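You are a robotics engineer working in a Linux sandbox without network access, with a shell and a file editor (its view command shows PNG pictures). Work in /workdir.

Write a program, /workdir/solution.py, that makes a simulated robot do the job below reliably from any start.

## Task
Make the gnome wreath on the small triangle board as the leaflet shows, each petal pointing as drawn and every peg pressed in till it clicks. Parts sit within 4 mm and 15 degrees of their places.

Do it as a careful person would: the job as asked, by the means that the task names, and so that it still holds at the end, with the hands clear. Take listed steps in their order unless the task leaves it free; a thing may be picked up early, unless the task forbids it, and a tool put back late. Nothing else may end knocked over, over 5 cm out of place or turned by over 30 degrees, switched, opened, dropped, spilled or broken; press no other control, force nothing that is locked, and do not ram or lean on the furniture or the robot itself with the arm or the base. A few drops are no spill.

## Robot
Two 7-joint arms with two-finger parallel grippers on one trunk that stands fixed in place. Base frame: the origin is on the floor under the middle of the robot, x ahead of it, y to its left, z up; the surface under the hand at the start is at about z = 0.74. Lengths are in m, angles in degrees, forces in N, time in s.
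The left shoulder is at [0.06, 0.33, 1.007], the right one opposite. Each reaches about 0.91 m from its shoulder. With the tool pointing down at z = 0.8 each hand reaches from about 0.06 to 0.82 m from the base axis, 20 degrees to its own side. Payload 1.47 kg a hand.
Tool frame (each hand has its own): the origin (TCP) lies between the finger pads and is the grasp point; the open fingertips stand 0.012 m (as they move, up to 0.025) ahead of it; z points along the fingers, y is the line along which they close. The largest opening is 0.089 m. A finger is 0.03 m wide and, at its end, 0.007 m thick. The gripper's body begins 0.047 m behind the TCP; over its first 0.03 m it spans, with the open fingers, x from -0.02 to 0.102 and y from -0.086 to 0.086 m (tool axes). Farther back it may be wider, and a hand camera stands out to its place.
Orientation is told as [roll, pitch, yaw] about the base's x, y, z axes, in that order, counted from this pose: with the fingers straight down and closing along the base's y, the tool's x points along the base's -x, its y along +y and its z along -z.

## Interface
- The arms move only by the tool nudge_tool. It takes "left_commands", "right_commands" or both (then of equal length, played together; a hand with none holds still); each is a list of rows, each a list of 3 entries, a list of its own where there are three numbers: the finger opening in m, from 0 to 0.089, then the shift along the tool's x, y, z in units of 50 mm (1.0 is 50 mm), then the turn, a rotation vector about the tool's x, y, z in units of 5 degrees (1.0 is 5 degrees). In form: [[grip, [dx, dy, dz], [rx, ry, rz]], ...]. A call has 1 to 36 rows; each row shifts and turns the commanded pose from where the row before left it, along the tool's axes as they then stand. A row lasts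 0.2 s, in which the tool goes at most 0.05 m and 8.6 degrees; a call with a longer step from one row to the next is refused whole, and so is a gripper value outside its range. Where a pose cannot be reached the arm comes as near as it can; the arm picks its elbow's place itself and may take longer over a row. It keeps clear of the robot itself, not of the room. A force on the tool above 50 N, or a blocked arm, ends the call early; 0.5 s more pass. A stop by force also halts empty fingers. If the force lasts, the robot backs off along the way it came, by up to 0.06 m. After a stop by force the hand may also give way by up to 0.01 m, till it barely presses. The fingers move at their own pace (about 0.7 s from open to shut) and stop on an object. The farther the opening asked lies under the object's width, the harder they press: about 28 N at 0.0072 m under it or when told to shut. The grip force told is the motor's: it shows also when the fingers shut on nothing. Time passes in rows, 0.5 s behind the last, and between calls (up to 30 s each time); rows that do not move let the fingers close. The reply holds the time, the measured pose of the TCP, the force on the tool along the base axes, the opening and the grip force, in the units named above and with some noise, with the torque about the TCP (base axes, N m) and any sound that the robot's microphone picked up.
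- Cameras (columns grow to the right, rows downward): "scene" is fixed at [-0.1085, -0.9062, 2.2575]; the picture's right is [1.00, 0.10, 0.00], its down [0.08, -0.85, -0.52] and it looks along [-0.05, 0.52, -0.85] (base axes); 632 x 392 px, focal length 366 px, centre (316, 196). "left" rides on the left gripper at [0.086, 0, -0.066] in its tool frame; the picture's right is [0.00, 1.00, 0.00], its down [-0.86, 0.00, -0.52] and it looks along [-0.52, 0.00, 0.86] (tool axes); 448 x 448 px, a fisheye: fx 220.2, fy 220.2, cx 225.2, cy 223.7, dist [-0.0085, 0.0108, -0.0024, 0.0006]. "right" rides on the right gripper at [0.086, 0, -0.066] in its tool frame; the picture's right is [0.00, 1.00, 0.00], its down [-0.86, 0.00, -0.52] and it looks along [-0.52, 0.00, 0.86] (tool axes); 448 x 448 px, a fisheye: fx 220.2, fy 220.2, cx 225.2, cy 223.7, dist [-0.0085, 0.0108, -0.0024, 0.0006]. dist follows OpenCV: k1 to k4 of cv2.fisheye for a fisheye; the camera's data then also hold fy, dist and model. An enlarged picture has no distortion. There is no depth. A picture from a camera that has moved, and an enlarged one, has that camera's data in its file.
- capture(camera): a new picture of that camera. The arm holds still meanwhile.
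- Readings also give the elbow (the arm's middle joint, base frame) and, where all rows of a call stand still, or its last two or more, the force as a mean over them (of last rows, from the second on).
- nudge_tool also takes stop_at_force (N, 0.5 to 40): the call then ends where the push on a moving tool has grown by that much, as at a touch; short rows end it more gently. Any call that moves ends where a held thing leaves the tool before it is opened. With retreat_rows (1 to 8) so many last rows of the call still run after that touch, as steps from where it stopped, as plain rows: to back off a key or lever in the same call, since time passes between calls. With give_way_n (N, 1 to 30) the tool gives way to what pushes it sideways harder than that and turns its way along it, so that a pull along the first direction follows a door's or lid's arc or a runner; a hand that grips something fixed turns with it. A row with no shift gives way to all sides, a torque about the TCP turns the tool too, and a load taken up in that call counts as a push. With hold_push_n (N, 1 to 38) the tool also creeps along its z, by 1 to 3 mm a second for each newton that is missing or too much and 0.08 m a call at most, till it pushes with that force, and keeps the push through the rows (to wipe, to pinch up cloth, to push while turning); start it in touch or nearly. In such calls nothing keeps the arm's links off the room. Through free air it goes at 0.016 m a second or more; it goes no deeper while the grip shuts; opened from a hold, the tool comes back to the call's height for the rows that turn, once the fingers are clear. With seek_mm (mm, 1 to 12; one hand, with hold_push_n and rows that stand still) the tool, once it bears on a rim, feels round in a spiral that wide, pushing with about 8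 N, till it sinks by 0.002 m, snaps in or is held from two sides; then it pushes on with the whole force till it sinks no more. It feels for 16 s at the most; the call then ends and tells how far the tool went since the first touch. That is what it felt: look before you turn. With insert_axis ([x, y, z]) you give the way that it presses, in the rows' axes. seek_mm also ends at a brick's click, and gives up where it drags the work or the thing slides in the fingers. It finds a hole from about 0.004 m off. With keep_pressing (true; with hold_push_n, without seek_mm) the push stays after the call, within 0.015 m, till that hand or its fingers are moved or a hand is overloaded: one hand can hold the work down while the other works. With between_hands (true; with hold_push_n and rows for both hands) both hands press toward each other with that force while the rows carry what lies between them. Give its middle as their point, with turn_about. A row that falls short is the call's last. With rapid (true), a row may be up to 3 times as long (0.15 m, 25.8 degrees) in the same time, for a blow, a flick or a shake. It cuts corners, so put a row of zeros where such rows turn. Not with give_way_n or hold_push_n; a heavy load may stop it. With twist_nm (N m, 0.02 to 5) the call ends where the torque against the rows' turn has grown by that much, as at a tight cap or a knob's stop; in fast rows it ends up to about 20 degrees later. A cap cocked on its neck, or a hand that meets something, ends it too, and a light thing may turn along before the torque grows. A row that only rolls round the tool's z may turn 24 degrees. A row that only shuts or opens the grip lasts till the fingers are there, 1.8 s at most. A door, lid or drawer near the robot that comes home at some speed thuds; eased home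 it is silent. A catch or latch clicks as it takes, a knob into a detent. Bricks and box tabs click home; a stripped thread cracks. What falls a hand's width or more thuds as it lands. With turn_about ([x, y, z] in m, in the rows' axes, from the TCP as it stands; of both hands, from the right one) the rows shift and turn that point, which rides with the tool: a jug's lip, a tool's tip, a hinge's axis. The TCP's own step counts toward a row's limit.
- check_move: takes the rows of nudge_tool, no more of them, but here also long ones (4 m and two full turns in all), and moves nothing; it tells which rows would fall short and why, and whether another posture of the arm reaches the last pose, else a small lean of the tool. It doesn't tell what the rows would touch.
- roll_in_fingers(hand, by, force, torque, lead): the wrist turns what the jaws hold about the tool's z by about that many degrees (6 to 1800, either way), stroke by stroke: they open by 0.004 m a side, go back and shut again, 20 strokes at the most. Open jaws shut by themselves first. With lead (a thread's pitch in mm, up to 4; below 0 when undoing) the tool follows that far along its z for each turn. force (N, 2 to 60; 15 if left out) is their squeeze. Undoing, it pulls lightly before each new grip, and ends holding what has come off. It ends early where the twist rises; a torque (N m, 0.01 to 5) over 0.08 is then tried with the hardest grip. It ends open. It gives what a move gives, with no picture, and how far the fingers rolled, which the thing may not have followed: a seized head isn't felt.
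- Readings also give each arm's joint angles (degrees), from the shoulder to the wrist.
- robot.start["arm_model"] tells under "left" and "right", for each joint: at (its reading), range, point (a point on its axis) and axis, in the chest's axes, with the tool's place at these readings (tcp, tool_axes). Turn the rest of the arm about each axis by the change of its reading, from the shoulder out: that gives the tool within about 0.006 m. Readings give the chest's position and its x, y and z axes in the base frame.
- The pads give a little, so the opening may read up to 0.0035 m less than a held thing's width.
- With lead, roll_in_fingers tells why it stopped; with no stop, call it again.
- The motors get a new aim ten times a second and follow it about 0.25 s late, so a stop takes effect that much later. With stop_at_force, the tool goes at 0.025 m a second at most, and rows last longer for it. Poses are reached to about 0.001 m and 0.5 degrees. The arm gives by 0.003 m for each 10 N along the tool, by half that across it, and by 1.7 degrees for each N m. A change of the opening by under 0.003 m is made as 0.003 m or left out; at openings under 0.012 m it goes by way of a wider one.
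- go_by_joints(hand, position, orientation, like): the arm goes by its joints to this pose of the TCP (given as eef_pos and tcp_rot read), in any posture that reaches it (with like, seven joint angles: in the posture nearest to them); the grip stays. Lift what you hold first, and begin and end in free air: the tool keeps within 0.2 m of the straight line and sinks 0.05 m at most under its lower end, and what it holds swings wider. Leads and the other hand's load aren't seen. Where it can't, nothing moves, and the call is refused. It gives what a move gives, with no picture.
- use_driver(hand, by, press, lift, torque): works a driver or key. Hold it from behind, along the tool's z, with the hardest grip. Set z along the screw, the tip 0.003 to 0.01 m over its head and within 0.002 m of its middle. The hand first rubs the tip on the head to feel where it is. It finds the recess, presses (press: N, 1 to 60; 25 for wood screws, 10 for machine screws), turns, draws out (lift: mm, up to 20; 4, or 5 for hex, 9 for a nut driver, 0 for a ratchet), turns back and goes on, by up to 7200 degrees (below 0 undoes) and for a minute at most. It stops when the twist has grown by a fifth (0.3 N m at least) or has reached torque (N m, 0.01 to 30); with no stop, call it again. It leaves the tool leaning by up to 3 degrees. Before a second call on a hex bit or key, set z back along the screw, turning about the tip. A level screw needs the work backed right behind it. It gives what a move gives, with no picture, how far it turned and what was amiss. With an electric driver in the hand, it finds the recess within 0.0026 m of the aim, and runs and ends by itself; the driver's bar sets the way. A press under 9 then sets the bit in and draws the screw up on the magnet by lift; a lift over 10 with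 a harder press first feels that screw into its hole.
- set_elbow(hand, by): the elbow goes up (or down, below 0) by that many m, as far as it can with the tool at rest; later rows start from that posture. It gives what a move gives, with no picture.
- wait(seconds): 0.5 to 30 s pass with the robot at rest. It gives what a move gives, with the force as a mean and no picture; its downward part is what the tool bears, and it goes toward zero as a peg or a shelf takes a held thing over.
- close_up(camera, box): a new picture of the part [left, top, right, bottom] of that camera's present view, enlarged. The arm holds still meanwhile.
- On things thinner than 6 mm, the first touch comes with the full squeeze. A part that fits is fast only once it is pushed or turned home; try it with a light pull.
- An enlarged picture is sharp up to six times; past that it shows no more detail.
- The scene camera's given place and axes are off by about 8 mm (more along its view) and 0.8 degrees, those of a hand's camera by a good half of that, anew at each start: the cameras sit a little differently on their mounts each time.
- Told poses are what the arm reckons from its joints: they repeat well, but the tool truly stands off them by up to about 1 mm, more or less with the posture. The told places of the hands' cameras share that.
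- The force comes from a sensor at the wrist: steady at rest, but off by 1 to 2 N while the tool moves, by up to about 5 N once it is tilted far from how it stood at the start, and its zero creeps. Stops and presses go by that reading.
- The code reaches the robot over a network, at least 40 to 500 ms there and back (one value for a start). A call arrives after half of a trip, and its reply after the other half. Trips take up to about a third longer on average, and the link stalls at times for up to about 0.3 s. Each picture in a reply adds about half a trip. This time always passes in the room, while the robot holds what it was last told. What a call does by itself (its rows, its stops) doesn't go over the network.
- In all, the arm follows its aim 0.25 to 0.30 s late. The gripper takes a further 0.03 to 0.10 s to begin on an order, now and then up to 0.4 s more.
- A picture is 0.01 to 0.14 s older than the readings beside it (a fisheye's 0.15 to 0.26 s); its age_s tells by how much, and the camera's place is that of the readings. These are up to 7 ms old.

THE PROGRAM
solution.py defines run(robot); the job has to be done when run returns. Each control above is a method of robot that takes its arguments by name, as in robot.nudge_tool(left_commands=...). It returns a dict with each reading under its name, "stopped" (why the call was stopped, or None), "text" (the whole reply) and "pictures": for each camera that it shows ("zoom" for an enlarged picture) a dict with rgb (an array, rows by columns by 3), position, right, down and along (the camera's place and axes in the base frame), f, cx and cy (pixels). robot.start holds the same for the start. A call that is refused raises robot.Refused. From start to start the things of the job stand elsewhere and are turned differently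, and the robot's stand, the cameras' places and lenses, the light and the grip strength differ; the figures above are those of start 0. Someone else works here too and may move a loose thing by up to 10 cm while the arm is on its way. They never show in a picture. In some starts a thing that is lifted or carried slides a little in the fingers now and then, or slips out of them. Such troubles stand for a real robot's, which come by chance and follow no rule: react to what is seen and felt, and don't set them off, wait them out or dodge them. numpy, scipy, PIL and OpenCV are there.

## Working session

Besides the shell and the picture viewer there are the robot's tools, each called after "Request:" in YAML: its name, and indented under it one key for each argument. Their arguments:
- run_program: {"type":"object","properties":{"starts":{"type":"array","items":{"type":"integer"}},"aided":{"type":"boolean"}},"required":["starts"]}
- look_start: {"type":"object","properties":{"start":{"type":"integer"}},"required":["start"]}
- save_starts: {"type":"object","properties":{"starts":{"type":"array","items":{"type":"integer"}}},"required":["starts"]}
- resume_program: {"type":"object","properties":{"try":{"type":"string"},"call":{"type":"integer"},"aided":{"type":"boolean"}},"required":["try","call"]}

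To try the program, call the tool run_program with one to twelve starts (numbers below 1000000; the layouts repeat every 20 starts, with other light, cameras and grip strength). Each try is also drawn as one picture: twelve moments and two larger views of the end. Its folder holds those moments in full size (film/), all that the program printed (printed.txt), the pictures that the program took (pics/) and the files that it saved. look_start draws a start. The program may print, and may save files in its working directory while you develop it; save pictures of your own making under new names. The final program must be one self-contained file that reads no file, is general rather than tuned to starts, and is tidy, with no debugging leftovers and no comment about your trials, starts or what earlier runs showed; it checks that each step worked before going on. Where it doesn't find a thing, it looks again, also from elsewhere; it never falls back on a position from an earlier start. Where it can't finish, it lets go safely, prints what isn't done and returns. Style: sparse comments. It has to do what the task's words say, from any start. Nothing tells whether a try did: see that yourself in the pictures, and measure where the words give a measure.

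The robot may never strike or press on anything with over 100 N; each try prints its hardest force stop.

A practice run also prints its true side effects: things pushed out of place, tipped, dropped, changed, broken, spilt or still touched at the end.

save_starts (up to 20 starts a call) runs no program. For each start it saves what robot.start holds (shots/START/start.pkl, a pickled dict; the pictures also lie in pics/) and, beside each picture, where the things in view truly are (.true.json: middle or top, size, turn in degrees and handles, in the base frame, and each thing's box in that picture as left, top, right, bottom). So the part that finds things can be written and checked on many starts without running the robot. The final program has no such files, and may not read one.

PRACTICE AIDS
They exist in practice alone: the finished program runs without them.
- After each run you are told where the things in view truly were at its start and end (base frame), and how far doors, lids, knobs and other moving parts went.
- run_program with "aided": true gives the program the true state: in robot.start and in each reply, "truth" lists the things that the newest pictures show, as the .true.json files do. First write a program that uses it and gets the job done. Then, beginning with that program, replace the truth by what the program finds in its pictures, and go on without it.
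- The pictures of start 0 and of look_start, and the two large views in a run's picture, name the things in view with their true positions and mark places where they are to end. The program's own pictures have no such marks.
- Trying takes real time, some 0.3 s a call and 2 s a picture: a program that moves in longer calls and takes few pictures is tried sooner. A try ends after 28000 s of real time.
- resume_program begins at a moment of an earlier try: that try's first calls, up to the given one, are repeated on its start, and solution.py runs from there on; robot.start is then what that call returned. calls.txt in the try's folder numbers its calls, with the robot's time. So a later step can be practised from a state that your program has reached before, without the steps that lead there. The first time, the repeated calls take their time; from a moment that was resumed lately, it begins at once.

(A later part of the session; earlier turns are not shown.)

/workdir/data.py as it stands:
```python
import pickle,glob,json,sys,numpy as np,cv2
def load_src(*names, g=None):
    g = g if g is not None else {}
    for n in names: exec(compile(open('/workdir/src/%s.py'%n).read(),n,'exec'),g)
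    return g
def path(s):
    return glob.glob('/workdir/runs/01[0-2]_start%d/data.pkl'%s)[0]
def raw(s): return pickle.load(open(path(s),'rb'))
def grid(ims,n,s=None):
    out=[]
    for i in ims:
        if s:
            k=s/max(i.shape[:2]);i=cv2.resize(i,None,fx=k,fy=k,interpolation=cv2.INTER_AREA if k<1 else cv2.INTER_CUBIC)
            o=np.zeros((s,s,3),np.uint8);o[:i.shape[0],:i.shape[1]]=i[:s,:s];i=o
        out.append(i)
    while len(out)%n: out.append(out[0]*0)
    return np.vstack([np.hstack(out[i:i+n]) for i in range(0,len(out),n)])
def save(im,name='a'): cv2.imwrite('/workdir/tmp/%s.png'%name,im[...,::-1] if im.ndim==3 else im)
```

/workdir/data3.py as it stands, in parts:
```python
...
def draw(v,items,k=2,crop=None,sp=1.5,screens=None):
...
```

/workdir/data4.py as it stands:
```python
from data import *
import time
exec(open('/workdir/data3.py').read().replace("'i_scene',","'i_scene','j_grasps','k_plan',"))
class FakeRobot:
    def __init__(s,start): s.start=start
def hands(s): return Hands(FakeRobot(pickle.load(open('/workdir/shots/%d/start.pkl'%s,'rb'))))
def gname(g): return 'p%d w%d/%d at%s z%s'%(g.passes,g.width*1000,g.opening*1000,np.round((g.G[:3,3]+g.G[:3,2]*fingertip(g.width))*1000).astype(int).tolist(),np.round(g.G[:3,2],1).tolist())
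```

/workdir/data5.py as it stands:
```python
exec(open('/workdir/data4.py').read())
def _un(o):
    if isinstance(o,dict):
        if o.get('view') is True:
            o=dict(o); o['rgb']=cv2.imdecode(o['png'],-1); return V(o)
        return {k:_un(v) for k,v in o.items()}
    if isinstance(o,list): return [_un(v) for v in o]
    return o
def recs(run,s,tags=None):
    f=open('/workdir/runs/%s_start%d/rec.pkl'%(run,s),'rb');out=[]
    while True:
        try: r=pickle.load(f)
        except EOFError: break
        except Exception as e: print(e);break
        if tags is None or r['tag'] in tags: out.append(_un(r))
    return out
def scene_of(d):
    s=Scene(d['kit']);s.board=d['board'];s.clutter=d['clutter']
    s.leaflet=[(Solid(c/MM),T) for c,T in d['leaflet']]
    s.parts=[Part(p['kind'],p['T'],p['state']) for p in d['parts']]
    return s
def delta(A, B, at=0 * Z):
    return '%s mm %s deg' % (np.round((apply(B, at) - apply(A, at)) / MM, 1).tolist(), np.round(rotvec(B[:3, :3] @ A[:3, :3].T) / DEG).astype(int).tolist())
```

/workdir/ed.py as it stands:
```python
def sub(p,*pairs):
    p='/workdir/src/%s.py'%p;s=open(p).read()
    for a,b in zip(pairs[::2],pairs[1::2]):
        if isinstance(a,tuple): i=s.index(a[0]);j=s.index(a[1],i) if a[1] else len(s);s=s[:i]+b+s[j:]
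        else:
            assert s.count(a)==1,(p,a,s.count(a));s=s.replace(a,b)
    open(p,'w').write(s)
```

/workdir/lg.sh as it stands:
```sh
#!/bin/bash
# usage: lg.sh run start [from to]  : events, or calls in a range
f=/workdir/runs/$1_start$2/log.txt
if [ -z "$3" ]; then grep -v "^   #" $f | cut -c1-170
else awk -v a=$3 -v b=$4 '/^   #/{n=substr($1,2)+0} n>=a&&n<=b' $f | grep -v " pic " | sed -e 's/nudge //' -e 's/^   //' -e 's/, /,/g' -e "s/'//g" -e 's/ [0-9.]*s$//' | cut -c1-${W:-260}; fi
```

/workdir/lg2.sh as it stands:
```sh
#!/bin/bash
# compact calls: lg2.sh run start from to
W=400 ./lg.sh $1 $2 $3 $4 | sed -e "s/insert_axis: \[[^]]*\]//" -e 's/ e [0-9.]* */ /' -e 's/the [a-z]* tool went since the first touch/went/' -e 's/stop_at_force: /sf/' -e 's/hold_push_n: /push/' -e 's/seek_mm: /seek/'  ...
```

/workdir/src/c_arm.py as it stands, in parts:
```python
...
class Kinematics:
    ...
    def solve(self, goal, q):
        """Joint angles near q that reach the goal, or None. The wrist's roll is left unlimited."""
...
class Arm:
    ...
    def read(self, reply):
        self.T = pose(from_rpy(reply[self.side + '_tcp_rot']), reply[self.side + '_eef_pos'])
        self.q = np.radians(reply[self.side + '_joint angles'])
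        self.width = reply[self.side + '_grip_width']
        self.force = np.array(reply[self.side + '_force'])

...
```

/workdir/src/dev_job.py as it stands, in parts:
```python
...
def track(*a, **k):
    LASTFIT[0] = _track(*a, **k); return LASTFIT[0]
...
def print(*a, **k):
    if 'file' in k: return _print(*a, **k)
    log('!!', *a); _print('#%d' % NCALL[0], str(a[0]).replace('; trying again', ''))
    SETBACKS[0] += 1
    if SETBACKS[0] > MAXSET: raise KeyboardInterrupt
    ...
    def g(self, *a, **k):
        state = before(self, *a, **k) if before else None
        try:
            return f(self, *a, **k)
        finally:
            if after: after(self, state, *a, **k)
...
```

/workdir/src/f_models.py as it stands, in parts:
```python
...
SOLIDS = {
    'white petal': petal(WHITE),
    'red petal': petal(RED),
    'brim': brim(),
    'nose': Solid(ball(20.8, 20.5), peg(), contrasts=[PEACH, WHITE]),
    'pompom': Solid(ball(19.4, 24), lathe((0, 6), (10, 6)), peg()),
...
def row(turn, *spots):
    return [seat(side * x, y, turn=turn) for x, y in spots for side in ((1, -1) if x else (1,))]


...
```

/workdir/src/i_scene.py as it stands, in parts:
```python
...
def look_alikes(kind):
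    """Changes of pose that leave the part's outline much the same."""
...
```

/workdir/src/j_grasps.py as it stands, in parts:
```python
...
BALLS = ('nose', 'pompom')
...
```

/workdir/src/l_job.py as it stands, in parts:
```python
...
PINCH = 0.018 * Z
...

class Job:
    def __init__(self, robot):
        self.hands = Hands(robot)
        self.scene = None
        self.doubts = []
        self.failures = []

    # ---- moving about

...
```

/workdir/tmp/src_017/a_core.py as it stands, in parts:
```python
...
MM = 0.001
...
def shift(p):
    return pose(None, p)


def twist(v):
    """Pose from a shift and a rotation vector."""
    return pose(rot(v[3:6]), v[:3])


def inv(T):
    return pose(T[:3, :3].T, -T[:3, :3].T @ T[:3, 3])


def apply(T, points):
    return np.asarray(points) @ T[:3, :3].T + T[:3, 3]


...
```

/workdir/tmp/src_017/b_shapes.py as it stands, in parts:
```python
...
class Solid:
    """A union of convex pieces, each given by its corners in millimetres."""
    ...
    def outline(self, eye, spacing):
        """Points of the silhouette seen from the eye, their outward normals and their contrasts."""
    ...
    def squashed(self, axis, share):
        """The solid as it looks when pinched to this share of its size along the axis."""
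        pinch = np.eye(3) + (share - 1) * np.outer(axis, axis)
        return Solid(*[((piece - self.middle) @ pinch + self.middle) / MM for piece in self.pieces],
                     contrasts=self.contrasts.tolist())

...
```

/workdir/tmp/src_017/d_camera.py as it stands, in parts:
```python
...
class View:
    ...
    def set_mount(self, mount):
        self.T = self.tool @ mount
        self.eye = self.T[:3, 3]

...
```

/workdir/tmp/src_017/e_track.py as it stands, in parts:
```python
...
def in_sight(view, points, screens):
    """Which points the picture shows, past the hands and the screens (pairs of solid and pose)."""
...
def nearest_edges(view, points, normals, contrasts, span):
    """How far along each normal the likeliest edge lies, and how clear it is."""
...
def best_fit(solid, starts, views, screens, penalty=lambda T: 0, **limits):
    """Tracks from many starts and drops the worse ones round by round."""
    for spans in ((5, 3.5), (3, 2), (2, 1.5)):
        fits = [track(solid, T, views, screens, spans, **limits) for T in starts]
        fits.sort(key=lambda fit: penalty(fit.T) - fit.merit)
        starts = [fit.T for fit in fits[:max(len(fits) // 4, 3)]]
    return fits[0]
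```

```bash
cd /workdir; ./lg.sh 018 19 | cut -c1-140; ./lg.sh 018 10 | cut -c1-140
```

```text
STOCK 15 20 [] [ 0.5406 -0.0527  0.7622] [('red petal', [0.42, 0.32, 0.78]), ('white petal', [0.57, 0.46, 0.77]), ('white petal', [0.57, 0.4
=== FILL brim [0.0, 0.0, 0.0]
PICK brim racked [0.596 0.218 0.775] left p0 w31/47 at[0, 0, 11] z[0.0, 0.0, -1.0] tilt 0 skew 0
LAST 0.70 [-0.5, 0.3, -0.0] mm [0, 0, 0] deg
INSPECT 0.54 w19.5 [-0.6, 0.0, 0.7] mm [0, 0, 0] deg
PRESS left tilt 0 goal [ 0.5405 -0.0527  0.7984]
BOARD 0.83 [0.3, 0.3, -0.0] mm [0, 0, 0] deg
!! the brim didn't find its hole; trying again
INSPECT 0.32 w32.0 [0.1, -1.8, 7.1] mm [4, 4, -23] deg
SETDOWN left brim
LOOKFOR brim [0.768 0.396 0.77 ] 1
EXAMINE brim [0.768 0.396 0.77 ] False [0.0, 0.0, 0.0] mm [0, 0, 0] deg
EXAMINE brim [0.737 0.397 0.771] True [0.1, -8.7, -0.3] mm [-1, -1, 0] deg
PICK brim loose [0.737 0.397 0.771] left p1 w31/47 at[-65, 0, 24] z[0.0, 0.0, 1.0] tilt 2 skew 0
LAST 0.71 [0.3, 2.2, 0.0] mm [0, 0, 0] deg
INSPECT 0.37 w21.6 [0.7, -0.0, 3.0] mm [0, -1, 0] deg
SETDOWN left brim
EXAMINE brim [0.661 0.011 0.766] True [17.1, -2.1, -24.6] mm [0, 88, 0] deg
PICK brim loose [0.661 0.011 0.766] left p1 w35/51 at[0, -7, 18] z[-0.0, -1.0, 0.0] tilt 1 skew 0
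LAST 0.76 [0.5, -0.2, -0.0] mm [0, 0, 0] deg
INSPECT 0.52 w21.1 [-2.4, 0.0, 0.8] mm [0, 0, 0] deg
HANDOVER from left p0 w31/47 at[-35, 0, 11] z[0.0, 0.0, -1.0] tilts 44 44
INSPECT 0.50 w20.0 [-18.2, 2.3, -0.3] mm [-5, 0, 0] deg
PRESS right tilt 5 goal [ 0.5281 -0.047   0.7978]
BOARD 0.85 [-1.4, 1.6, -0.0] mm [0, 0, 0] deg
!! the right hand met something on its way in; trying again
INSPECT 0.52 w32.0 [-1.0, -2.1, 5.0] mm [4, -3, 0] deg
PRESS right tilt 3 goal [ 0.5257 -0.0448  0.8019]
BOARD 0.85 [0.0, 0.1, -0.0] mm [0, 0, 0] deg
=== FILL nose [0.0, -43.0, 0.0]
PICK nose racked [0.435 0.218 0.778] left p0 w41/57 at[0, 0, 10] z[0.0, 0.0, -1.0] tilt 0 skew 0
LAST 0.87 [0.7, 0.5, 0.0] mm [0, 0, 1] deg
INSPECT 0.74 w24.8 [-0.8, 1.9, 0.6] mm [2, 1, -4] deg
PRESS left tilt 1 goal [ 0.5461 -0.0883  0.7976]
BOARD 0.87 [-0.3, 0.4, -0.0] mm [0, 0, 0] deg
=== FILL red petal [23.0, 75.0, 0.0]
PICK red petal racked [0.541 0.323 0.782] left p0 w17/33 at[-5, 0, 6] z[0.0, 0.0, -1.0] tilt 0 skew 0
LAST 0.67 [0.6, 0.4, -0.0] mm [0, 0, 0] deg
INSPECT 0.63 w14.7 [-0.7, 0.0, 0.9] mm [0, -4, 0] deg
PRESS left tilt 3 goal [0.5661 0.0285 0.7942]
BOARD 0.83 [0.1, -0.3, -0.0] mm [0, 0, 0] deg
=== FILL red petal [0.0, 35.0, 0.0]
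PICK red petal racked [0.421 0.322 0.782] left p0 w25/41 at[2, 0, 6] z[0.0, 0.0, -1.0] tilt 0 skew 0
LAST 0.74 [0.1, 0.5, -0.0] mm [0, 0, 0] deg
!! the red petal slipped out; trying again
LOOKFOR red petal [0.421 0.288 0.76 ] 1
EXAMINE red petal [0.421 0.288 0.76 ] False [0.0, 0.0, 0.0] mm [0, 0, 0] deg
PICK red petal racked [0.481 0.323 0.782] left p0 w25/41 at[2, 0, 6] z[0.0, 0.0, -1.0] tilt 0 skew 0
LAST 0.68 [-0.1, 0.8, -0.0] mm [0, 0, 0] deg
INSPECT 0.65 w20.8 [-0.6, 0.0, 1.6] mm [0, -4, 0] deg
PRESS left tilt 4 goal [ 0.544  -0.0049  0.7946]
BOARD 0.82 [-0.2, 0.3, -0.0] mm [0, 0, 0] deg
TAMP red petal
LAST 0.62 [-1.4, -0.0, 0.0] mm [0, 0, -1] deg
=== FILL red petal [46.0, 35.0, 0.0]
EXAMINE red petal [0.42  0.344 0.766] True [0.2, 0.3, -1.6] mm [0, 0, 0] deg
PICK red petal loose [0.42  0.344 0.766] left p0 w17/33 at[2, 0, 8] z[0.6, 0.0, -0.8] tilt 23 skew 0
LAST 0.68 [0.1, 0.9, -0.0] mm [0, 0, 0] deg
INSPECT 0.52 w14.7 [-0.9, -0.0, -3.2] mm [0, 2, 0] deg
HANDOVER from left p1 w11/27 at[45, -9, 32] z[-0.5, -0.9, -0.2] tilts 49 49
INSPECT 0.63 w4.0 [0.2, -0.2, 0.4] mm [0, -2, 0] deg
HANDOVER from right p0 w25/41 at[2, 0, 6] z[0.0, 0.0, -1.0] tilts 38 38
INSPECT 0.65 w21.6 [3.5, 0.0, 2.9] mm [0, 0, 0] deg
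PRESS left tilt 0 goal [ 0.5895 -0.0038  0.7966]
BOARD 0.77 [-0.5, -0.3, -0.0] mm [0, 0, 0] deg
TAMP red petal
LAST 0.52 [-1.8, -0.5, -0.0] mm [0, 0, -5] deg
=== FILL pompom [0.0, 182.0, 0.0]
PICK pompom racked [0.431 0.141 0.779] left p0 w38/54 at[0, 0, 14] z[0.0, 0.0, -1.0] tilt 0 skew 0
LAST 0.71 [-0.1, -1.0, -0.0] mm [0, 0, -2] deg
INSPECT 0.66 w21.1 [-0.6, 2.0, 0.3] mm [2, 2, -1] deg
PRESS left tilt 2 goal [0.5467 0.1355 0.8   ]
BOARD 0.80 [-0.4, 0.1, -0.0] mm [0, 0, 0] deg
=== FILL snowflake [0.0, 0.0, 35.0]
EXAMINE snowflake [0.726 0.186 0.755] True [0.0, -0.2, 1.1] mm [1, 0, 0] deg
PICK snowflake loose [0.726 0.186 0.755] left p0 w14/30 at[0, 0, 5] z[0.0, 0.0, -1.0] tilt 0 skew 0
LAST 0.83 [0.3, -0.4, -0.0] mm [0, 0, 0] deg
INSPECT 0.57 w13.6 [-1.5, 0.0, 1.5] mm [0, -8, 0] deg
PRESS left tilt 8 goal [ 0.5399 -0.0466  0.8286]
BOARD 0.80 [-2.3, -0.5, -0.0] mm [0, 0, -1] deg
!! The wreath is done.
STOCK 15 20 [] [ 0.3901 -0.1031  0.7624] [('white petal', [0.35, 0.42, 0.76]), ('white petal', [0.5, 0.36, 0.77]), ('white petal', [0.35, 0.
=== FILL brim [0.0, 0.0, 0.0]
PICK brim racked [0.445 0.168 0.775] left p0 w31/47 at[0, 0, 11] z[0.0, 0.0, -1.0] tilt 0 skew 0
LAST 0.71 [-0.4, -0.2, -0.0] mm [0, 0, 0] deg
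INSPECT 0.71 w19.2 [0.1, -0.0, 0.6] mm [0, 0, 0] deg
PRESS left tilt 0 goal [ 0.3891 -0.1031  0.7976]
BOARD 0.86 [-0.7, -0.5, -0.0] mm [0, 0, 0] deg
=== FILL nose [0.0, -43.0, 0.0]
EXAMINE nose [0.309 0.132 0.771] True [-0.3, -0.2, -1.0] mm [-1, -6, -4] deg
PICK nose loose [0.309 0.132 0.771] left p1 w41/57 at[-3, -5, 22] z[-0.5, -0.8, 0.3] tilt 18 skew 0
LAST 0.86 [0.3, -0.4, -0.0] mm [0, 0, 0] deg
INSPECT 0.75 w23.3 [1.8, 0.4, 0.7] mm [-2, 4, -7] deg
SETDOWN left nose
EXAMINE nose [0.622 0.103 0.757] True [-0.1, 2.8, -3.8] mm [-9, 1, -13] deg
PICK nose loose [0.622 0.103 0.757] left p0 w41/57 at[-4, -7, 16] z[-0.4, -0.7, -0.5] tilt 9 skew 0
LAST 0.83 [-0.1, -0.8, 0.0] mm [0, 0, 0] deg
INSPECT 0.75 w24.0 [0.8, 0.0, -1.3] mm [0, 1, 0] deg
SETDOWN left nose
EXAMINE nose [0.617 0.105 0.757] True [-2.5, 1.3, 0.8] mm [-7, -4, 5] deg
PICK nose loose [0.617 0.105 0.757] left p0 w41/57 at[-1, -3, 15] z[-0.2, -0.4, -0.9] tilt 31 skew 0
LAST 0.81 [0.3, 0.5, -0.0] mm [0, 0, 0] deg
INSPECT 0.73 w24.7 [0.6, -0.1, 0.3] mm [-1, 0, -3] deg
PRESS left tilt 30 goal [ 0.389  -0.1556  0.7989]
BOARD 0.82 [0.6, -0.2, 0.0] mm [0, 0, 0] deg
=== FILL red petal [23.0, 75.0, 0.0]
EXAMINE red petal [0.61  0.261 0.744] True [-0.4, -1.2, -0.3] mm [1, -2, 1] deg
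PICK red petal loose [0.61  0.261 0.744] left p0 w17/33 at[-5, 0, 6] z[0.0, 0.0, -1.0] tilt 34 skew 0
LAST 0.75 [0.4, 0.0, -0.0] mm [0, 0, -1] deg
INSPECT 0.70 w12.7 [0.5, -0.0, -0.7] mm [0, 3, 0] deg
PRESS left tilt 2 goal [ 0.4132 -0.0342  0.7929]
BOARD 0.86 [-0.3, -0.5, -0.0] mm [0, 0, 0] deg
=== FILL red petal [0.0, 35.0, 0.0]
PICK red petal racked [0.39  0.272 0.783] left p0 w25/41 at[2, 0, 6] z[0.0, 0.0, -1.0] tilt 0 skew 0
LAST 0.70 [0.1, 0.7, -0.0] mm [0, 0, 0] deg
INSPECT 0.66 w20.9 [2.0, -0.0, 1.4] mm [0, -3, 0] deg
PRESS left tilt 3 goal [ 0.3899 -0.0617  0.7944]
BOARD 0.85 [0.2, 0.1, -0.0] mm [0, 0, 0] deg
TAMP red petal
LAST 0.67 [-0.7, 1.3, 0.0] mm [0, 0, -1] deg
=== FILL red petal [46.0, 35.0, 0.0]
PICK red petal racked [0.45  0.272 0.783] left p0 w25/41 at[2, 0, 6] z[0.0, 0.0, -1.0] tilt 0 skew 0
LAST 0.68 [0.6, 1.1, -0.0] mm [0, 0, 1] deg
INSPECT 0.65 w21.1 [2.1, -0.0, 1.5] mm [0, -3, 0] deg
PRESS left tilt 3 goal [ 0.4361 -0.0616  0.795 ]
BOARD 0.82 [-0.1, 0.7, -0.0] mm [0, 0, 0] deg
TAMP red petal
LAST 0.58 [-1.8, 1.3, -0.0] mm [0, 0, -4] deg
=== FILL pompom [0.0, 182.0, 0.0]
PICK pompom racked [0.28  0.091 0.779] left p0 w38/54 at[0, 0, 14] z[0.0, 0.0, -1.0] tilt 0 skew 0
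LAST 0.58 [-1.2, -1.9, -0.0] mm [0, 0, 0] deg
INSPECT 0.71 w19.9 [-1.3, -0.1, -0.2] mm [0, 0, -3] deg
PRESS left tilt 0 goal [0.3906 0.0765 0.7995]
BOARD 0.88 [0.3, 0.2, -0.0] mm [0, 0, 0] deg
=== FILL snowflake [0.0, 0.0, 35.0]
PICK snowflake racked [0.5   0.089 0.767] left p0 w14/30 at[0, 0, 5] z[0.0, 0.0, -1.0] tilt 0 skew 0
LAST 0.87 [0.8, -0.1, -0.0] mm [0, 0, 0] deg
INSPECT 0.72 w13.7 [-0.1, -0.0, 0.3] mm [0, 1, 0] deg
PRESS left tilt 0 goal [ 0.3903 -0.1043  0.8276]
BOARD 0.86 [0.1, 0.1, -0.0] mm [0, 0, 0] deg
!! The wreath is done.
```

```bash
cd /workdir && grep -n "^PRESS\|^TAMP" runs/018_start19/log.txt | head -0; C=150 ./lg2.sh 018 19 121 128; echo; C=150 ./lg2.sh 018 19 237 241;  echo; C=150 ./lg2.sh 018 19 252 262; echo; awk '/^PRESS/{n++} n==8' runs/018_start19/log.txt | grep -m1 "^   #" | cut -c1-8
```

```text
#121 191.9 l 22  [.541,-.0525,.8977] [.0,.0,-179.9] F [.1,.0,.3] w.0195  
BOARD 0.83 [.3,.3,-.0] mm [0,0,0] deg
#123 193.3 l 3  [.5409,-.0531,.8373] [.0,.0,-179.9] F [.0,-.1,.1] w.028  
#124 194.9 l 5 {sf8} [.5416,-.0522,.8134] [.0,.1,-179.9] F [1.2,-.1,2.4] w.032  
#125 196.6 l 6 {sf6} [.5408,-.0526,.8065] [.0,.0,-179.9] F [.6,.9,1.5] w.032  {stopped in row 6 (left hand): "the force on the tool changed by as much
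#126 213.8 l 3 {push10,seek5,} [.5447,-.0471,.8063] [.1,-.4,179.9] F [-7.0,1.8,10.2] w.032  {went: [.0035,.0058,-.0001]}  
!! the brim didnt find its hole; trying again
#127 215.7 l 6  [.547,-.044,.8516] [-.3,-.2,179.9] F [-.4,-.2,.4] w.032  
#128 218.3 l 10  [.421,.0018,.9667] [54.8,4.4,177.4] F [1.1,-.1,.3] w.032  

#237 436.3 r 21  [.528,-.0471,.8977] [-5.3,.7,179.4] F [.1,.6,.0] w.02  
BOARD 0.85 [-1.4,1.6,-.0] mm [0,0,0] deg
#239 437.7 r 3  [.5264,-.0454,.8364] [-5.2,.4,179.5] F [-.1,.6,.3] w.02  
#240 439.5 r 5 {sf8} [.5263,-.0459,.8162] [-5.2,.3,179.5] F [-.6,.4,.8] w.0317  {stopped in row 5 (right hand): "the force on the tool changed by as m
!! the right hand met something on its way in; trying again
#241 441.3 r 6  [.5268,-.0452,.8665] [-5.2,.4,179.5] F [.0,.5,-.1] w.032  

#252 463.9 r 3  [.5255,-.0443,.8406] [-1.3,3.3,178.7] F [-.3,.4,-.2] w.032  
#253 465.5 r 5 {sf8} [.5253,-.0449,.8151] [-1.3,3.3,178.7] F [-.1,.4,-.1] w.032  
#254 467.4 r 6 {sf6} [.5262,-.0451,.8035] [-1.3,3.1,179.2] F [-.5,-1.0,4.3] w.032  
#255 468.4 r 2  [.5265,-.0449,.8033] [-1.2,3.3,179.3] F [-.8,-2.4,7.9] w.032  
#256 469.4 r 2  [.5265,-.0448,.8022] [-.9,3.3,179.2] F [-3.4,-3.4,12.6] w.032  {heard: snap}  
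#257 470.5 r 2  [.5262,-.0451,.8022] [-1.0,3.3,179.3] F [1.1,-.4,5.2] w.032  
#258 471.9 r 3  [.525,-.0459,.8003] [-1.6,2.8,178.8] F [-.1,.5,.2] w.0432  
#259 473.1 r 3  [.5213,-.0479,.86] [-1.6,2.9,178.8] F [-.2,.7,-.2] w.0432  
=== FILL nose [.0,-43.0,.0]
PICK nose racked [.435 0.218 0.778] left p0 w41/57 at[0,0,10] z[.0,.0,-1.0] tilt 0 skew 0
#260 478.2 r 16  [.3603,-.5413,1.0484] [.0,.1,-89.8] F [.7,.2,.1] w.0432  
#261 481.5 l 13  [.4347,.2181,.8662] [.2,.1,105.0] F [-.3,-.3,.5] w.0576  
LAST 0.87 [.7,.5,.0] mm [0,0,1] deg

   #455 
```

```bash
cd /workdir && for s in 19 10; do awk '/^PRESS/{p=1} /^=== FILL/{p=0} p' runs/018_start$s/log.txt | grep -E "^PRESS|^TAMP|stop_at_force': 6|seek_mm|nudge . 2  .*F \[[^]]*, ([3-9]|[0-9][0-9])\.|heard" | sed -E -e "s/ +#([0-9]+) [0-9.]+ nudge . [0-9]+ //" -e "s/\{'stop_at_force': 6\}/TD/" -e "s/\{'hold_push.*\]\} \[0/SEEK [0/" -e 's/\[[-0-9.]+, [-0-9.]+, ([0-9.]+)\] \[[^]]*\]/\1/' -e 's/ w [0-9.]+ q \[[^]]*\] e [0-9.]+//' -e "s/\{.*'heard': '([a-z, ]*)'.*/ <\1>/" -e 's/\{.*//' -e 's/ +[0-9.]+s$//' -e 's/, /,/g' -e 's/ F /F/' | tr '\n' ' ' | sed -e 's/PRESS/\nPRESS/g' -e 's/goal \[[^]]* \(0\.[0-9]*\) *\]/\1/g' -e 's/  */ /g'; echo; done
```

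```text
PRESS left tilt 0 0.7984 TD 0.8065F[0.6,0.9,1.5] SEEK 0.8063F[-7.0,1.8,10.2] 
PRESS right tilt 5 0.7978 
PRESS right tilt 3 0.8019 TD 0.8035F[-0.5,-1.0,4.3] 0.8033F[-0.8,-2.4,7.9] 0.8022F[-3.4,-3.4,12.6] <snap> 0.8022F[1.1,-0.4,5.2] 
PRESS left tilt 1 0.7976 TD 0.807F[-0.6,0.2,1.0] SEEK 0.7958F[0.1,0.1,1.3] <snap> 
PRESS left tilt 3 0.7942 TD 0.7953F[-0.5,0.9,2.9] 0.7948F[-2.1,1.8,7.3] 0.7948F[-4.1,3.3,14.6] 0.7941F[-7.5,3.2,20.8] <snap> 0.7941F[1.6,-2.1,5.5] 
PRESS left tilt 4 0.7946 TD 0.7957F[-0.7,-0.2,2.7] TAMP red petal TD 0.8117F[-0.2,-0.1,0.5] <snap> 
PRESS left tilt 0 0.7966 TD 0.8041F[-0.3,0.9,0.9] SEEK 0.7943F[-0.7,-0.1,2.0] TAMP red petal TD 0.8121F[-0.4,-0.1,1.7] 0.812F[-1.5,0.1,6.2] 0.8109F[-5.6,2.8,12.9] <snap> 0.8109F[-1.2,-0.2,6.3] 
PRESS left tilt 2 0.8 TD 0.8087F[-0.5,0.1,0.6] SEEK 0.7993F[-0.6,0.1,0.8] <snap> 
PRESS left tilt 8 0.8286 TD 0.8299F[-2.5,-0.4,2.4] 0.8286F[-2.8,1.0,5.7] 0.8285F[-4.2,3.0,12.7] 0.8282F[-7.0,5.1,20.2] 0.8281F[-7.1,6.6,26.8] 0.8279F[-7.1,6.8,31.9] 0.8276F[-8.6,8.3,38.2] <snap> 0.8278F[3.5,-3.6,13.5] 

PRESS left tilt 0 0.7976 TD 0.7984F[0.0,0.0,0.1] 0.7978F[-0.7,1.7,6.4] 0.7965F[-2.8,5.6,13.7] <snap> 0.7966F[0.4,-1.4,3.0] 
PRESS left tilt 30 0.7989 TD 0.799F[0.4,0.5,0.3] 0.7982F[-0.4,2.4,6.2] 0.7972F[-2.3,5.7,13.5] <snap> 0.7972F[1.5,0.6,3.6] 
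PRESS left tilt 2 0.7929 TD 0.7945F[0.1,0.2,2.7] 0.7933F[-1.7,2.8,8.3] <snap> 
PRESS left tilt 3 0.7944 TD 0.7947F[0.2,-0.8,1.5] TAMP red petal TD 0.8103F[-0.1,-0.4,1.0] <snap> 
PRESS left tilt 3 0.795 TD 0.7956F[-0.2,-2.5,0.7] TAMP red petal TD 0.8112F[-0.2,-0.7,1.5] 0.811F[-0.3,0.2,6.2] 0.8099F[-3.7,2.5,13.8] <snap> 0.81F[1.3,-2.3,3.8] 
PRESS left tilt 0 0.7995 TD 0.8006F[-0.1,-0.4,1.0] 0.7992F[-2.4,2.1,7.6] <snap> 
PRESS left tilt 0 0.8276 TD 0.8278F[-0.2,-0.3,0.4] 0.8272F[-1.8,1.3,5.8] 0.8264F[-5.2,6.0,14.7] <snap> 0.8264F[0.0,-2.0,3.1] 
```

```bash
cd /workdir && cat > t4.py <<'EOF'
exec(open('data5.py').read())
run,s=sys.argv[1],int(sys.argv[2]);idx=list(map(int,sys.argv[3:]))
R=recs(run,s,['inspect']);ims=[]
for i in idx:
    r=R[i];g=r['grasp'];sol=SOLIDS[r['kind']].squashed(g['G'][:3,1],np.clip(r['width']/g['width'],.7,1))
    ims+=[draw(v,[(sol,r['fit'])],2) for v in r['views']]
save(grid(ims,6,300))
EOF
grep -n "^def draw" -A14 data3.py | head -40; python t4.py 018 19 0 1 2 3 4 5
```

```text
19:def draw(v,items,k=2,crop=None,sp=1.5,screens=None):
20-    im=cv2.resize(np.clip(255*(v.rgb/255.)**0.8,0,255).astype(np.uint8),None,fx=k,fy=k,interpolation=cv2.INTER_CUBIC)
21-    for it in items:
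22-        solid,T=it[:2]
23-        p,n,_=solid.outline(apply(inv(T),v.eye),sp*MM);p=apply(T,p)
24-        if screens is not None: p=p[in_sight(v,p+n@T[:3,:3].T*MM,screens)]
25-        for u in np.clip((v.project(p)+.5)*k-.5,-1e4,1e4): cv2.circle(im,(int(u[0]*16),int(u[1]*16)),12,it[2] if len(it)>2 else (0,255,0),-1,cv2.LINE_AA,4)
26-    if crop:
27-        solid,T=items[0][:2];c=apply(T,solid.middle);u=v.project(c)*k;r=int(k*np.linalg.norm(v.project(c+crop*np.array(across(unit(c-v.eye))))-v.project(c),axis=1).mean())
28-        r=min(max(r,20),900);im=cv2.getRectSubPix(im,(2*r,2*r),(float(u[0]),float(u[1])))
29-    return im
30-def truth(s): return json.load(open(glob.glob('/workdir/shots/%d/pics/*scene*.true.json'%s)[0]))['things']
```

View /workdir/tmp/a.png

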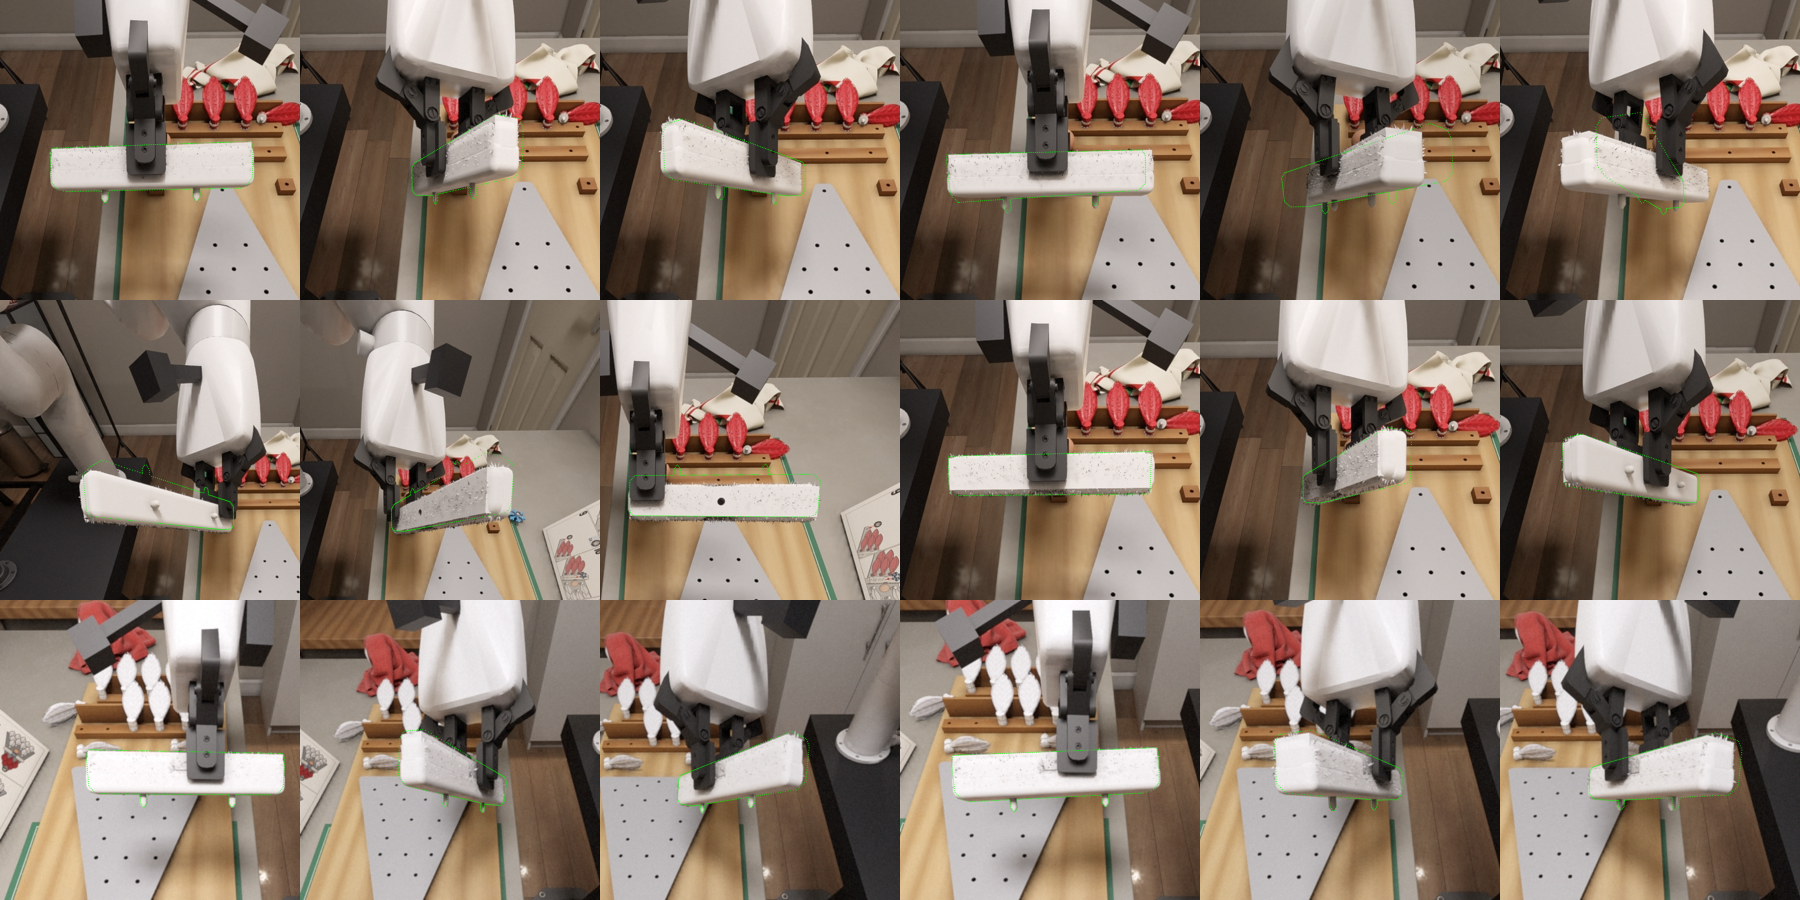

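```bash
cd /workdir && cat > t5.py <<'EOF'
exec(open('data5.py').read())
R=recs('018',19,['inspect']);ims=[]
for i in (0,1):
    r=R[i];g=r['grasp'];sol=SOLIDS[r['kind']].squashed(g['G'][:3,1],np.clip(r['width']/g['width'],.7,1))
    T=r['fit'] if i==0 else inv(g['G'])
    ims+=[draw(v,[(sol,T)],3,crop=.095) for v in r['views']]
    print(R[i]['views'][0].rgb.shape, track(sol,T,r['views'],[],freedom=(1, 0.02, 1, 0.005, 1, 0.02)).score)
save(grid(ims,3,600))
EOF
python t5.py
```

```text
(448, 448, 3) 0.5398113234392496
(448, 448, 3) 0.2451076533014172
```

View /workdir/tmp/a.png

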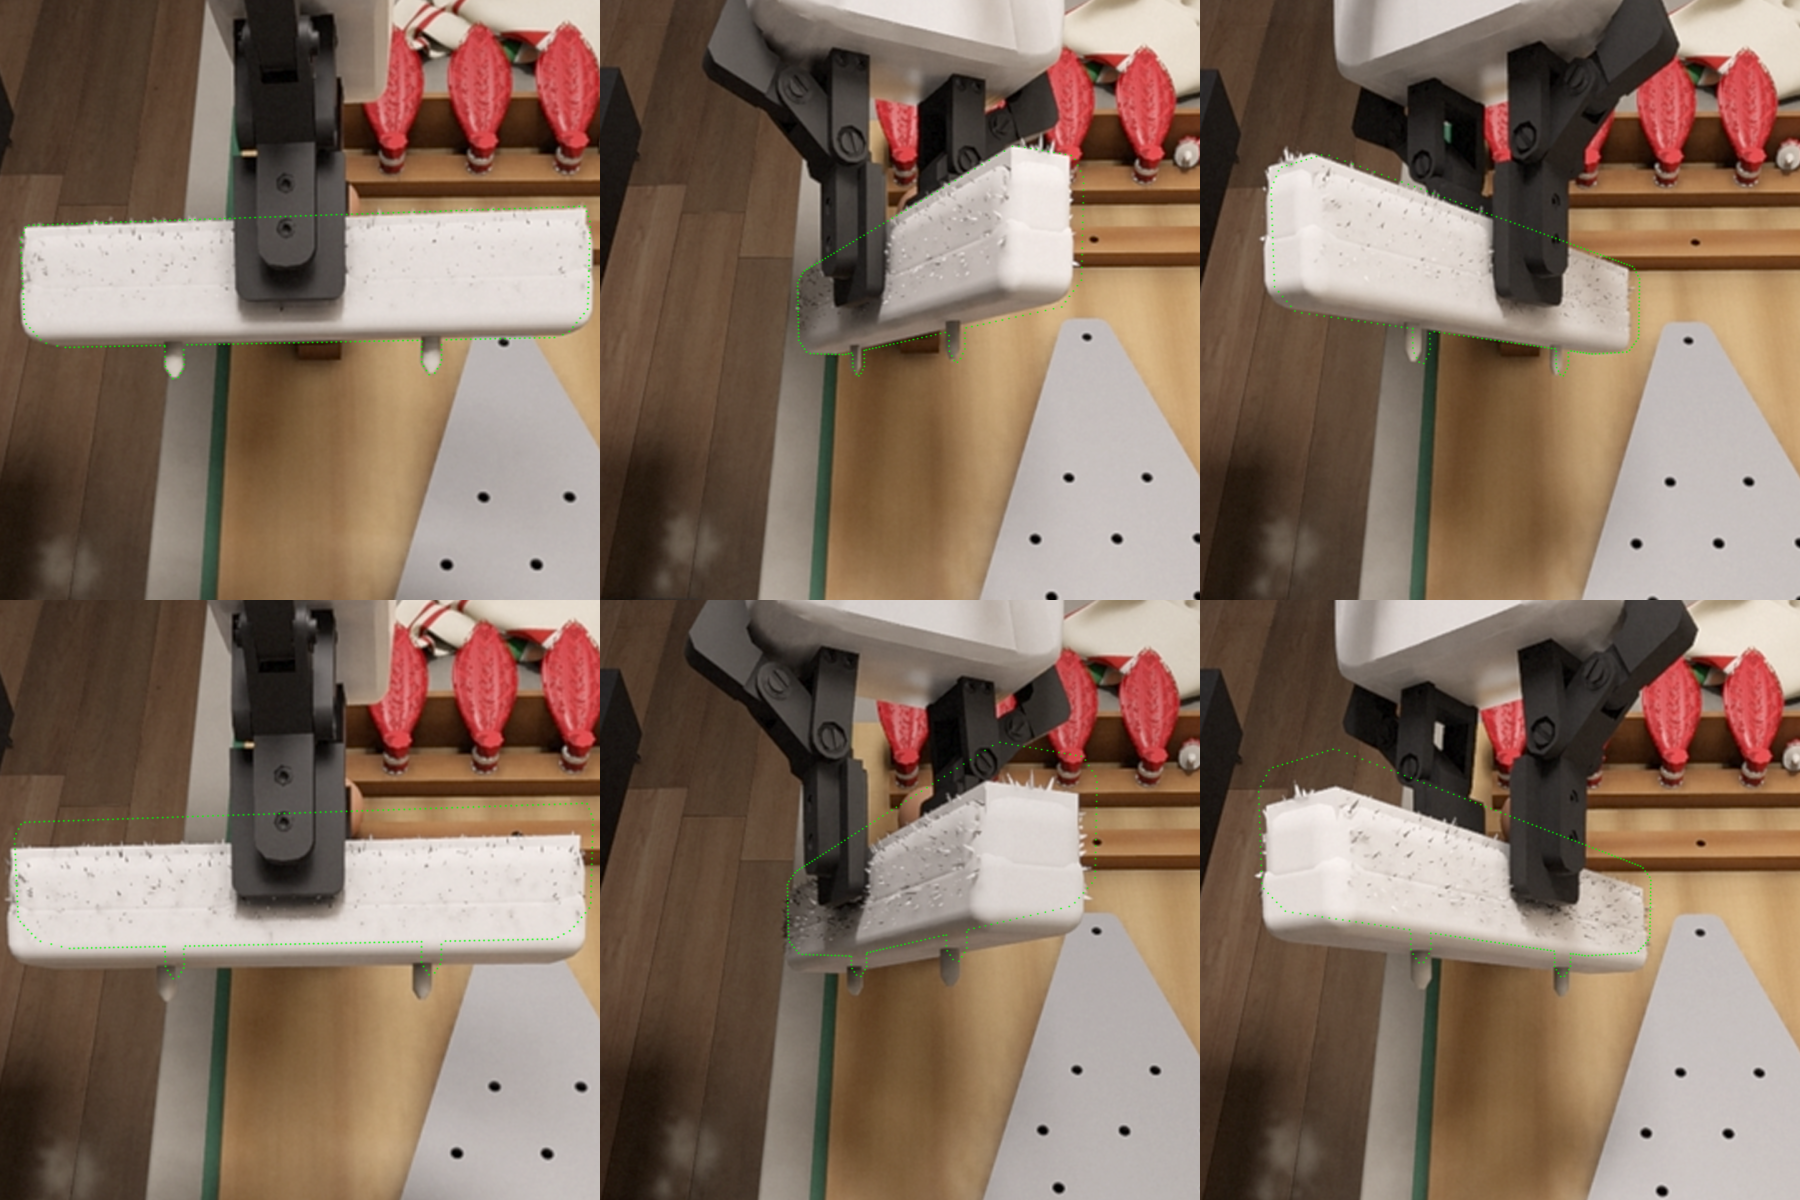

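```bash
cd /workdir && cat > t6.py <<'EOF'
exec(open('data5.py').read())
PINCHED = (1, 0.02, 1, 0.005, 1, 0.02);PINCH = 0.018 * Z
for run,s in (('018',19),('018',10),('017',0),('017',1),('017',4),('017',12),('017',18),('016',0),('016',1),('016',4),('016',19)):
    try: R=recs(run,s,['inspect'])
    except Exception as e: print(e);continue
    out=[]
    for r in R[:11]:
        g=r['grasp'];sol=SOLIDS[r['kind']].squashed(g['G'][:3,1],np.clip(r.get('width',g['width']*.75)/g['width'],.7,1))
        m=[inv(v.tool)@v.T for v in r['views']];res=[]
        for h in np.arange(-3,3.1,.5):
            for v,M in zip(r['views'],m): v.set_mount(M@shift(X*h*MM))
            lim={} if r['kind'] in BALLS else dict(freedom=PINCHED,pivot=PINCH)
            f=track(sol,r['fit'],r['views'],[],**lim);res.append((f.score,h,f.T))
        b=max(res,key=lambda e:e[0]);d=(b[2]-res[6][2])[:3,3]/MM
        out.append('%s%s %.1f(%d>%d)'%(r['views'][0].side[0].upper(),r['kind'][0],b[1],res[6][0]*100,b[0]*100))
    print(run,s,' '.join(out))
EOF
export OMP_NUM_THREADS=1 OPENBLAS_NUM_THREADS=1; timeout 550 python t6.py
```

```text
018 19 Rb 1.5(53>68) Rb 1.0(32>32) Rb 1.0(37>38) Rb 2.0(51>55) Lb 0.5(49>50) Lb 2.0(52>56) Rn 0.5(73>76) Rr 1.0(62>72) Rr 1.0(64>76) Rr 1.0(52>55) Lr 0.0(62>62)
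018 10 Rb 0.0(70>70) Rn -1.5(75>75) Rn -0.5(73>73) Rn -1.0(73>76) Rr -0.5(69>72) Rr -0.5(66>69) Rr -0.5(65>71) Rp -0.5(70>70) Rs -0.5(72>72)
017 0 Rb 0.0(60>60) Rn -0.5(74>75) Rr -0.5(70>73) Rr -1.0(55>58) Rr -0.5(59>61) Rr -0.5(32>32) Rr 0.5(56>56) Rr 1.0(43>45)
017 1 Rb 0.0(62>62) Lb -1.0(51>54) Rn 0.0(75>75) Rn -1.5(69>74) Rn -1.0(74>80) Ln 1.0(68>69) Rn -1.0(73>77) Rr -1.0(67>71) Rr -0.5(60>61) Rr -1.0(58>62) Lr -2.0(61>66)
017 4 Rb 0.0(60>60) Rn 0.0(77>77) Rr 0.5(65>70) Rr 0.0(61>61) Rr 2.0(60>65) Rp 0.5(69>70) Rp 0.0(71>71) Rp 1.0(64>67) Rp 1.5(68>72) Rp 0.5(66>67) Lp 1.0(56>58)
017 12 Rb -1.0(50>54) Rn -1.0(67>73) Rr -1.5(59>65) Rr -2.0(50>54) Rr -2.0(58>62) Rr -2.0(59>61) Rr -2.0(58>61) Rr -1.5(56>62) Lr -1.0(61>64) Rr -1.0(67>71) Lr -1.5(52>64)
017 18 Rb 0.0(71>71) Rn -0.5(74>76) Rr 0.0(67>67) Rr 0.5(59>60) Rr 0.0(60>60) Lr -2.0(60>65) Rr 0.0(63>63) Lr 0.0(57>57) Lr 0.0(58>58) Lr -0.5(58>58) Lr 0.0(57>57)
016 0 Lw -0.5(56>56) Rw 0.0(70>70) Lw 0.0(64>64) Lw -0.5(61>61) Lw -0.5(65>65) Lw 0.0(65>65) Lw 0.0(62>62) Lw 0.0(64>64) Lw -0.5(58>62) Lw 0.5(62>63)
016 1 Lw -1.0(64>68) Lw 0.0(68>68) Lw 0.0(40>40) Lw 0.5(61>62) Lw -0.5(63>64) Lw -0.5(59>61) Lw 0.0(65>65) Lw 0.5(60>61) Lw 0.0(61>61)
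016 4 Lw 0.0(67>67) Lw 0.0(63>63) Lw 0.0(64>64) Lw 0.0(59>59) Lw 0.0(62>62) Lw 0.0(56>56) Lw -0.5(50>52) Lw 0.0(57>57) Lw 0.0(54>54) Lw -0.5(53>53) Lw 0.0(56>56)
016 19 Lw 0.5(53>53) Rw 1.0(57>62)
```

```bash
cd /workdir && cat > tmp/e4.py <<'EOF'
from ed import sub
sub('b_shapes', ("    def squashed(self, axis, share):", "    @cached_property"),
'''    def squashed(self, tool, share):
        """The solid as it looks when fingers at this pose pinch it to a share of its width."""
        pinch = tool @ np.diag([1, share, 1, 1]) @ inv(tool)
        return Solid(*[apply(pinch, piece) / MM for piece in self.pieces], contrasts=self.contrasts.tolist())

''')
sub('e_track', ("def outline_edges(", "def best_fit("),
'''def outline_edges(solid, T, views, screens, span, swell, sway):
    found, spacing = [np.zeros((0, 9))], max(solid.radius / 25, 1.5 * MM)
    for view in views:
        right = view.T[:3, 0]
        points, normals, contrasts = solid.outline(apply(inv(T), view.eye), spacing)
        points, normals = apply(T, points + swell * normals) + sway * right, normals @ T[:3, :3].T
        seen = in_sight(view, points + MM * normals, screens)
        if seen.any():
            offsets, clear = nearest_edges(view, points[seen], normals[seen], contrasts[seen], span)
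            found.append(np.c_[points[seen], normals[seen], normals[seen] @ right, offsets, clear])
    found = np.vstack(found)
    return found[:, :3], found[:, 3:6], *found[:, 6:].T


# How freely a fit may shift along x, y, z, turn about them, and sway.
ANY_WAY, LEVEL = (1, 1, 1, 1, 1, 1, 0), (1, 1, 0, 0, 0, 1, 0)
Fit = namedtuple('Fit', 'T score merit')


def track(solid, T, views, screens, spans=(4, 3, 2, 1.5), freedom=ANY_WAY, pivot=None):
    """The pose near T whose outline lies on the pictures' edges, with the share of it that does.

    Two more unknowns are fitted: the sway, a sideways error of the camera's place, and how far
    blur makes the outline swell.
    """
    stiffness = np.diag(np.r_[np.repeat([0.3, 3e-5, 0.3], [3, 3, 1]) / (np.square(freedom) + 1e-8), 10])
    pivot, total = apply(T, solid.middle) if pivot is None else pivot, np.zeros(8)
    for span in np.array(spans) * MM:
        points, normals, sideways, offsets, clear = outline_edges(solid, T, views, screens, span, total[7], total[6])
        if len(points) < 12:
            return Fit(T, 0.0, -np.inf)
        J = np.c_[normals, np.cross(points - pivot - total[:3], normals), sideways, np.ones(len(points))]
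        step = np.zeros(8)
        for softness in (1, 0.5, 0.3, 0.25):
            weights = clear / (1 + ((offsets - J @ step) / (softness * span)) ** 2) ** 2
            step = np.linalg.solve(J.T * weights @ J + stiffness, J.T * weights @ offsets - stiffness @ total)
        matches = clear * np.exp(-((offsets - J @ step) / MM) ** 2)
        T = shift(pivot + total[:3]) @ twist(step) @ shift(-pivot - total[:3]) @ T
        total += step
    return Fit(T, matches.mean(), (matches - 0.2).sum() / len(views))


''',
"for spans in ((5, 3.5), (3, 2), (2, 1.5)):", "for spans in ((5, 3.5), (3, 2), (3, 2, 1.5)):")
sub('l_job', ("# What a part can do", "class Job:"),
'''# A pinched part slides along the fingers and turns about their closing line; a clasped one turns any way.
PINCHED, CLASPED = (1, 0.02, 1, 0.005, 1, 0.02, 0.5), (1, 0.08, 1, 1, 1, 1, 0.5)
PINCH = 0.018 * Z
SQUASH = 0.7


def fit_in_hand(part, grasp, width, views):
    """The part's pose in the tool's frame, from pictures in that frame."""
    chance, swing = np.random.default_rng(0), 0.012 / part.solid.radius

    def fit_near(T, freedom, count):
        solid = part.solid.squashed(inv(T), np.clip(width / grasp.width, SQUASH, 1))
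        upsets = chance.normal(0, [0.006, 0.006, 0.005, swing / 2, swing, swing], (count, 6)) * freedom[:6]
        starts = [T] + [shift(PINCH) @ twist(upset) @ shift(-PINCH) @ T for upset in upsets]
        return best_fit(solid, starts, views, [], freedom=freedom, pivot=PINCH)

    fit = fit_near(inv(grasp.G), PINCHED, 50)
    if part.kind in BALLS:
        other = fit_near(fit.T, CLASPED, 120)
        return other if other.merit > fit.merit + 0.5 else fit
    if fit.score < 0.55:
        others = [fit_near(fit.T @ change, CLASPED, 10 if k else 80) for k, change in enumerate(look_alikes(part.kind))]
        other = max(others, key=lambda other: other.merit)
        return other if other.merit > fit.merit + 0.2 * abs(fit.merit) else fit
    return fit


''')
EOF
python tmp/e4.py; cat > t7.py <<'EOF'
exec(open('data5.py').read())
s_=open('src/l_job.py').read();exec(s_[:s_.index('class Job')])
import collections
tab=collections.defaultdict(list)
for run,s in (('018',19),('018',10),('017',0),('017',1),('017',4),('017',12),('017',18)):
    for r in recs(run,s,['inspect']):
        g=r['grasp'];row=[]
        if r['width']/g['width']>.92: continue
        for sq in (.5,.6,.7,.8,.9,1):
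            sol=SOLIDS[r['kind']].squashed(inv(r['fit']),sq)
            row.append(track(sol,r['fit'],r['views'],[],freedom=CLASPED,pivot=PINCH).score)
        tab[r['kind'],round(g['width']*1000)].append(row+[r['width']/g['width']])
for k,v in sorted(tab.items()): print(k,len(v),np.median(v,0).round(2))
EOF
export OMP_NUM_THREADS=1 OPENBLAS_NUM_THREADS=1; timeout 550 python t7.py
```

```text
('brim', 31) 9 [0.59 0.63 0.6  0.52 0.47 0.42 0.63]
('brim', 35) 2 [0.56 0.6  0.61 0.57 0.55 0.47 0.59]
('nose', 42) 13 [0.74 0.83 0.74 0.68 0.63 0.6  0.59]
('pompom', 39) 14 [0.7  0.69 0.67 0.64 0.61 0.55 0.54]
('red petal', 6) 1 [0.5  0.56 0.61 0.58 0.58 0.51 0.72]
('red petal', 11) 9 [0.63 0.63 0.62 0.62 0.61 0.58 0.47]
('red petal', 17) 12 [0.66 0.71 0.74 0.74 0.7  0.64 0.86]
('red petal', 25) 4 [0.67 0.71 0.74 0.76 0.7  0.64 0.84]
('red petal', 43) 1 [0.31 0.3  0.3  0.29 0.27 0.29 0.17]
```

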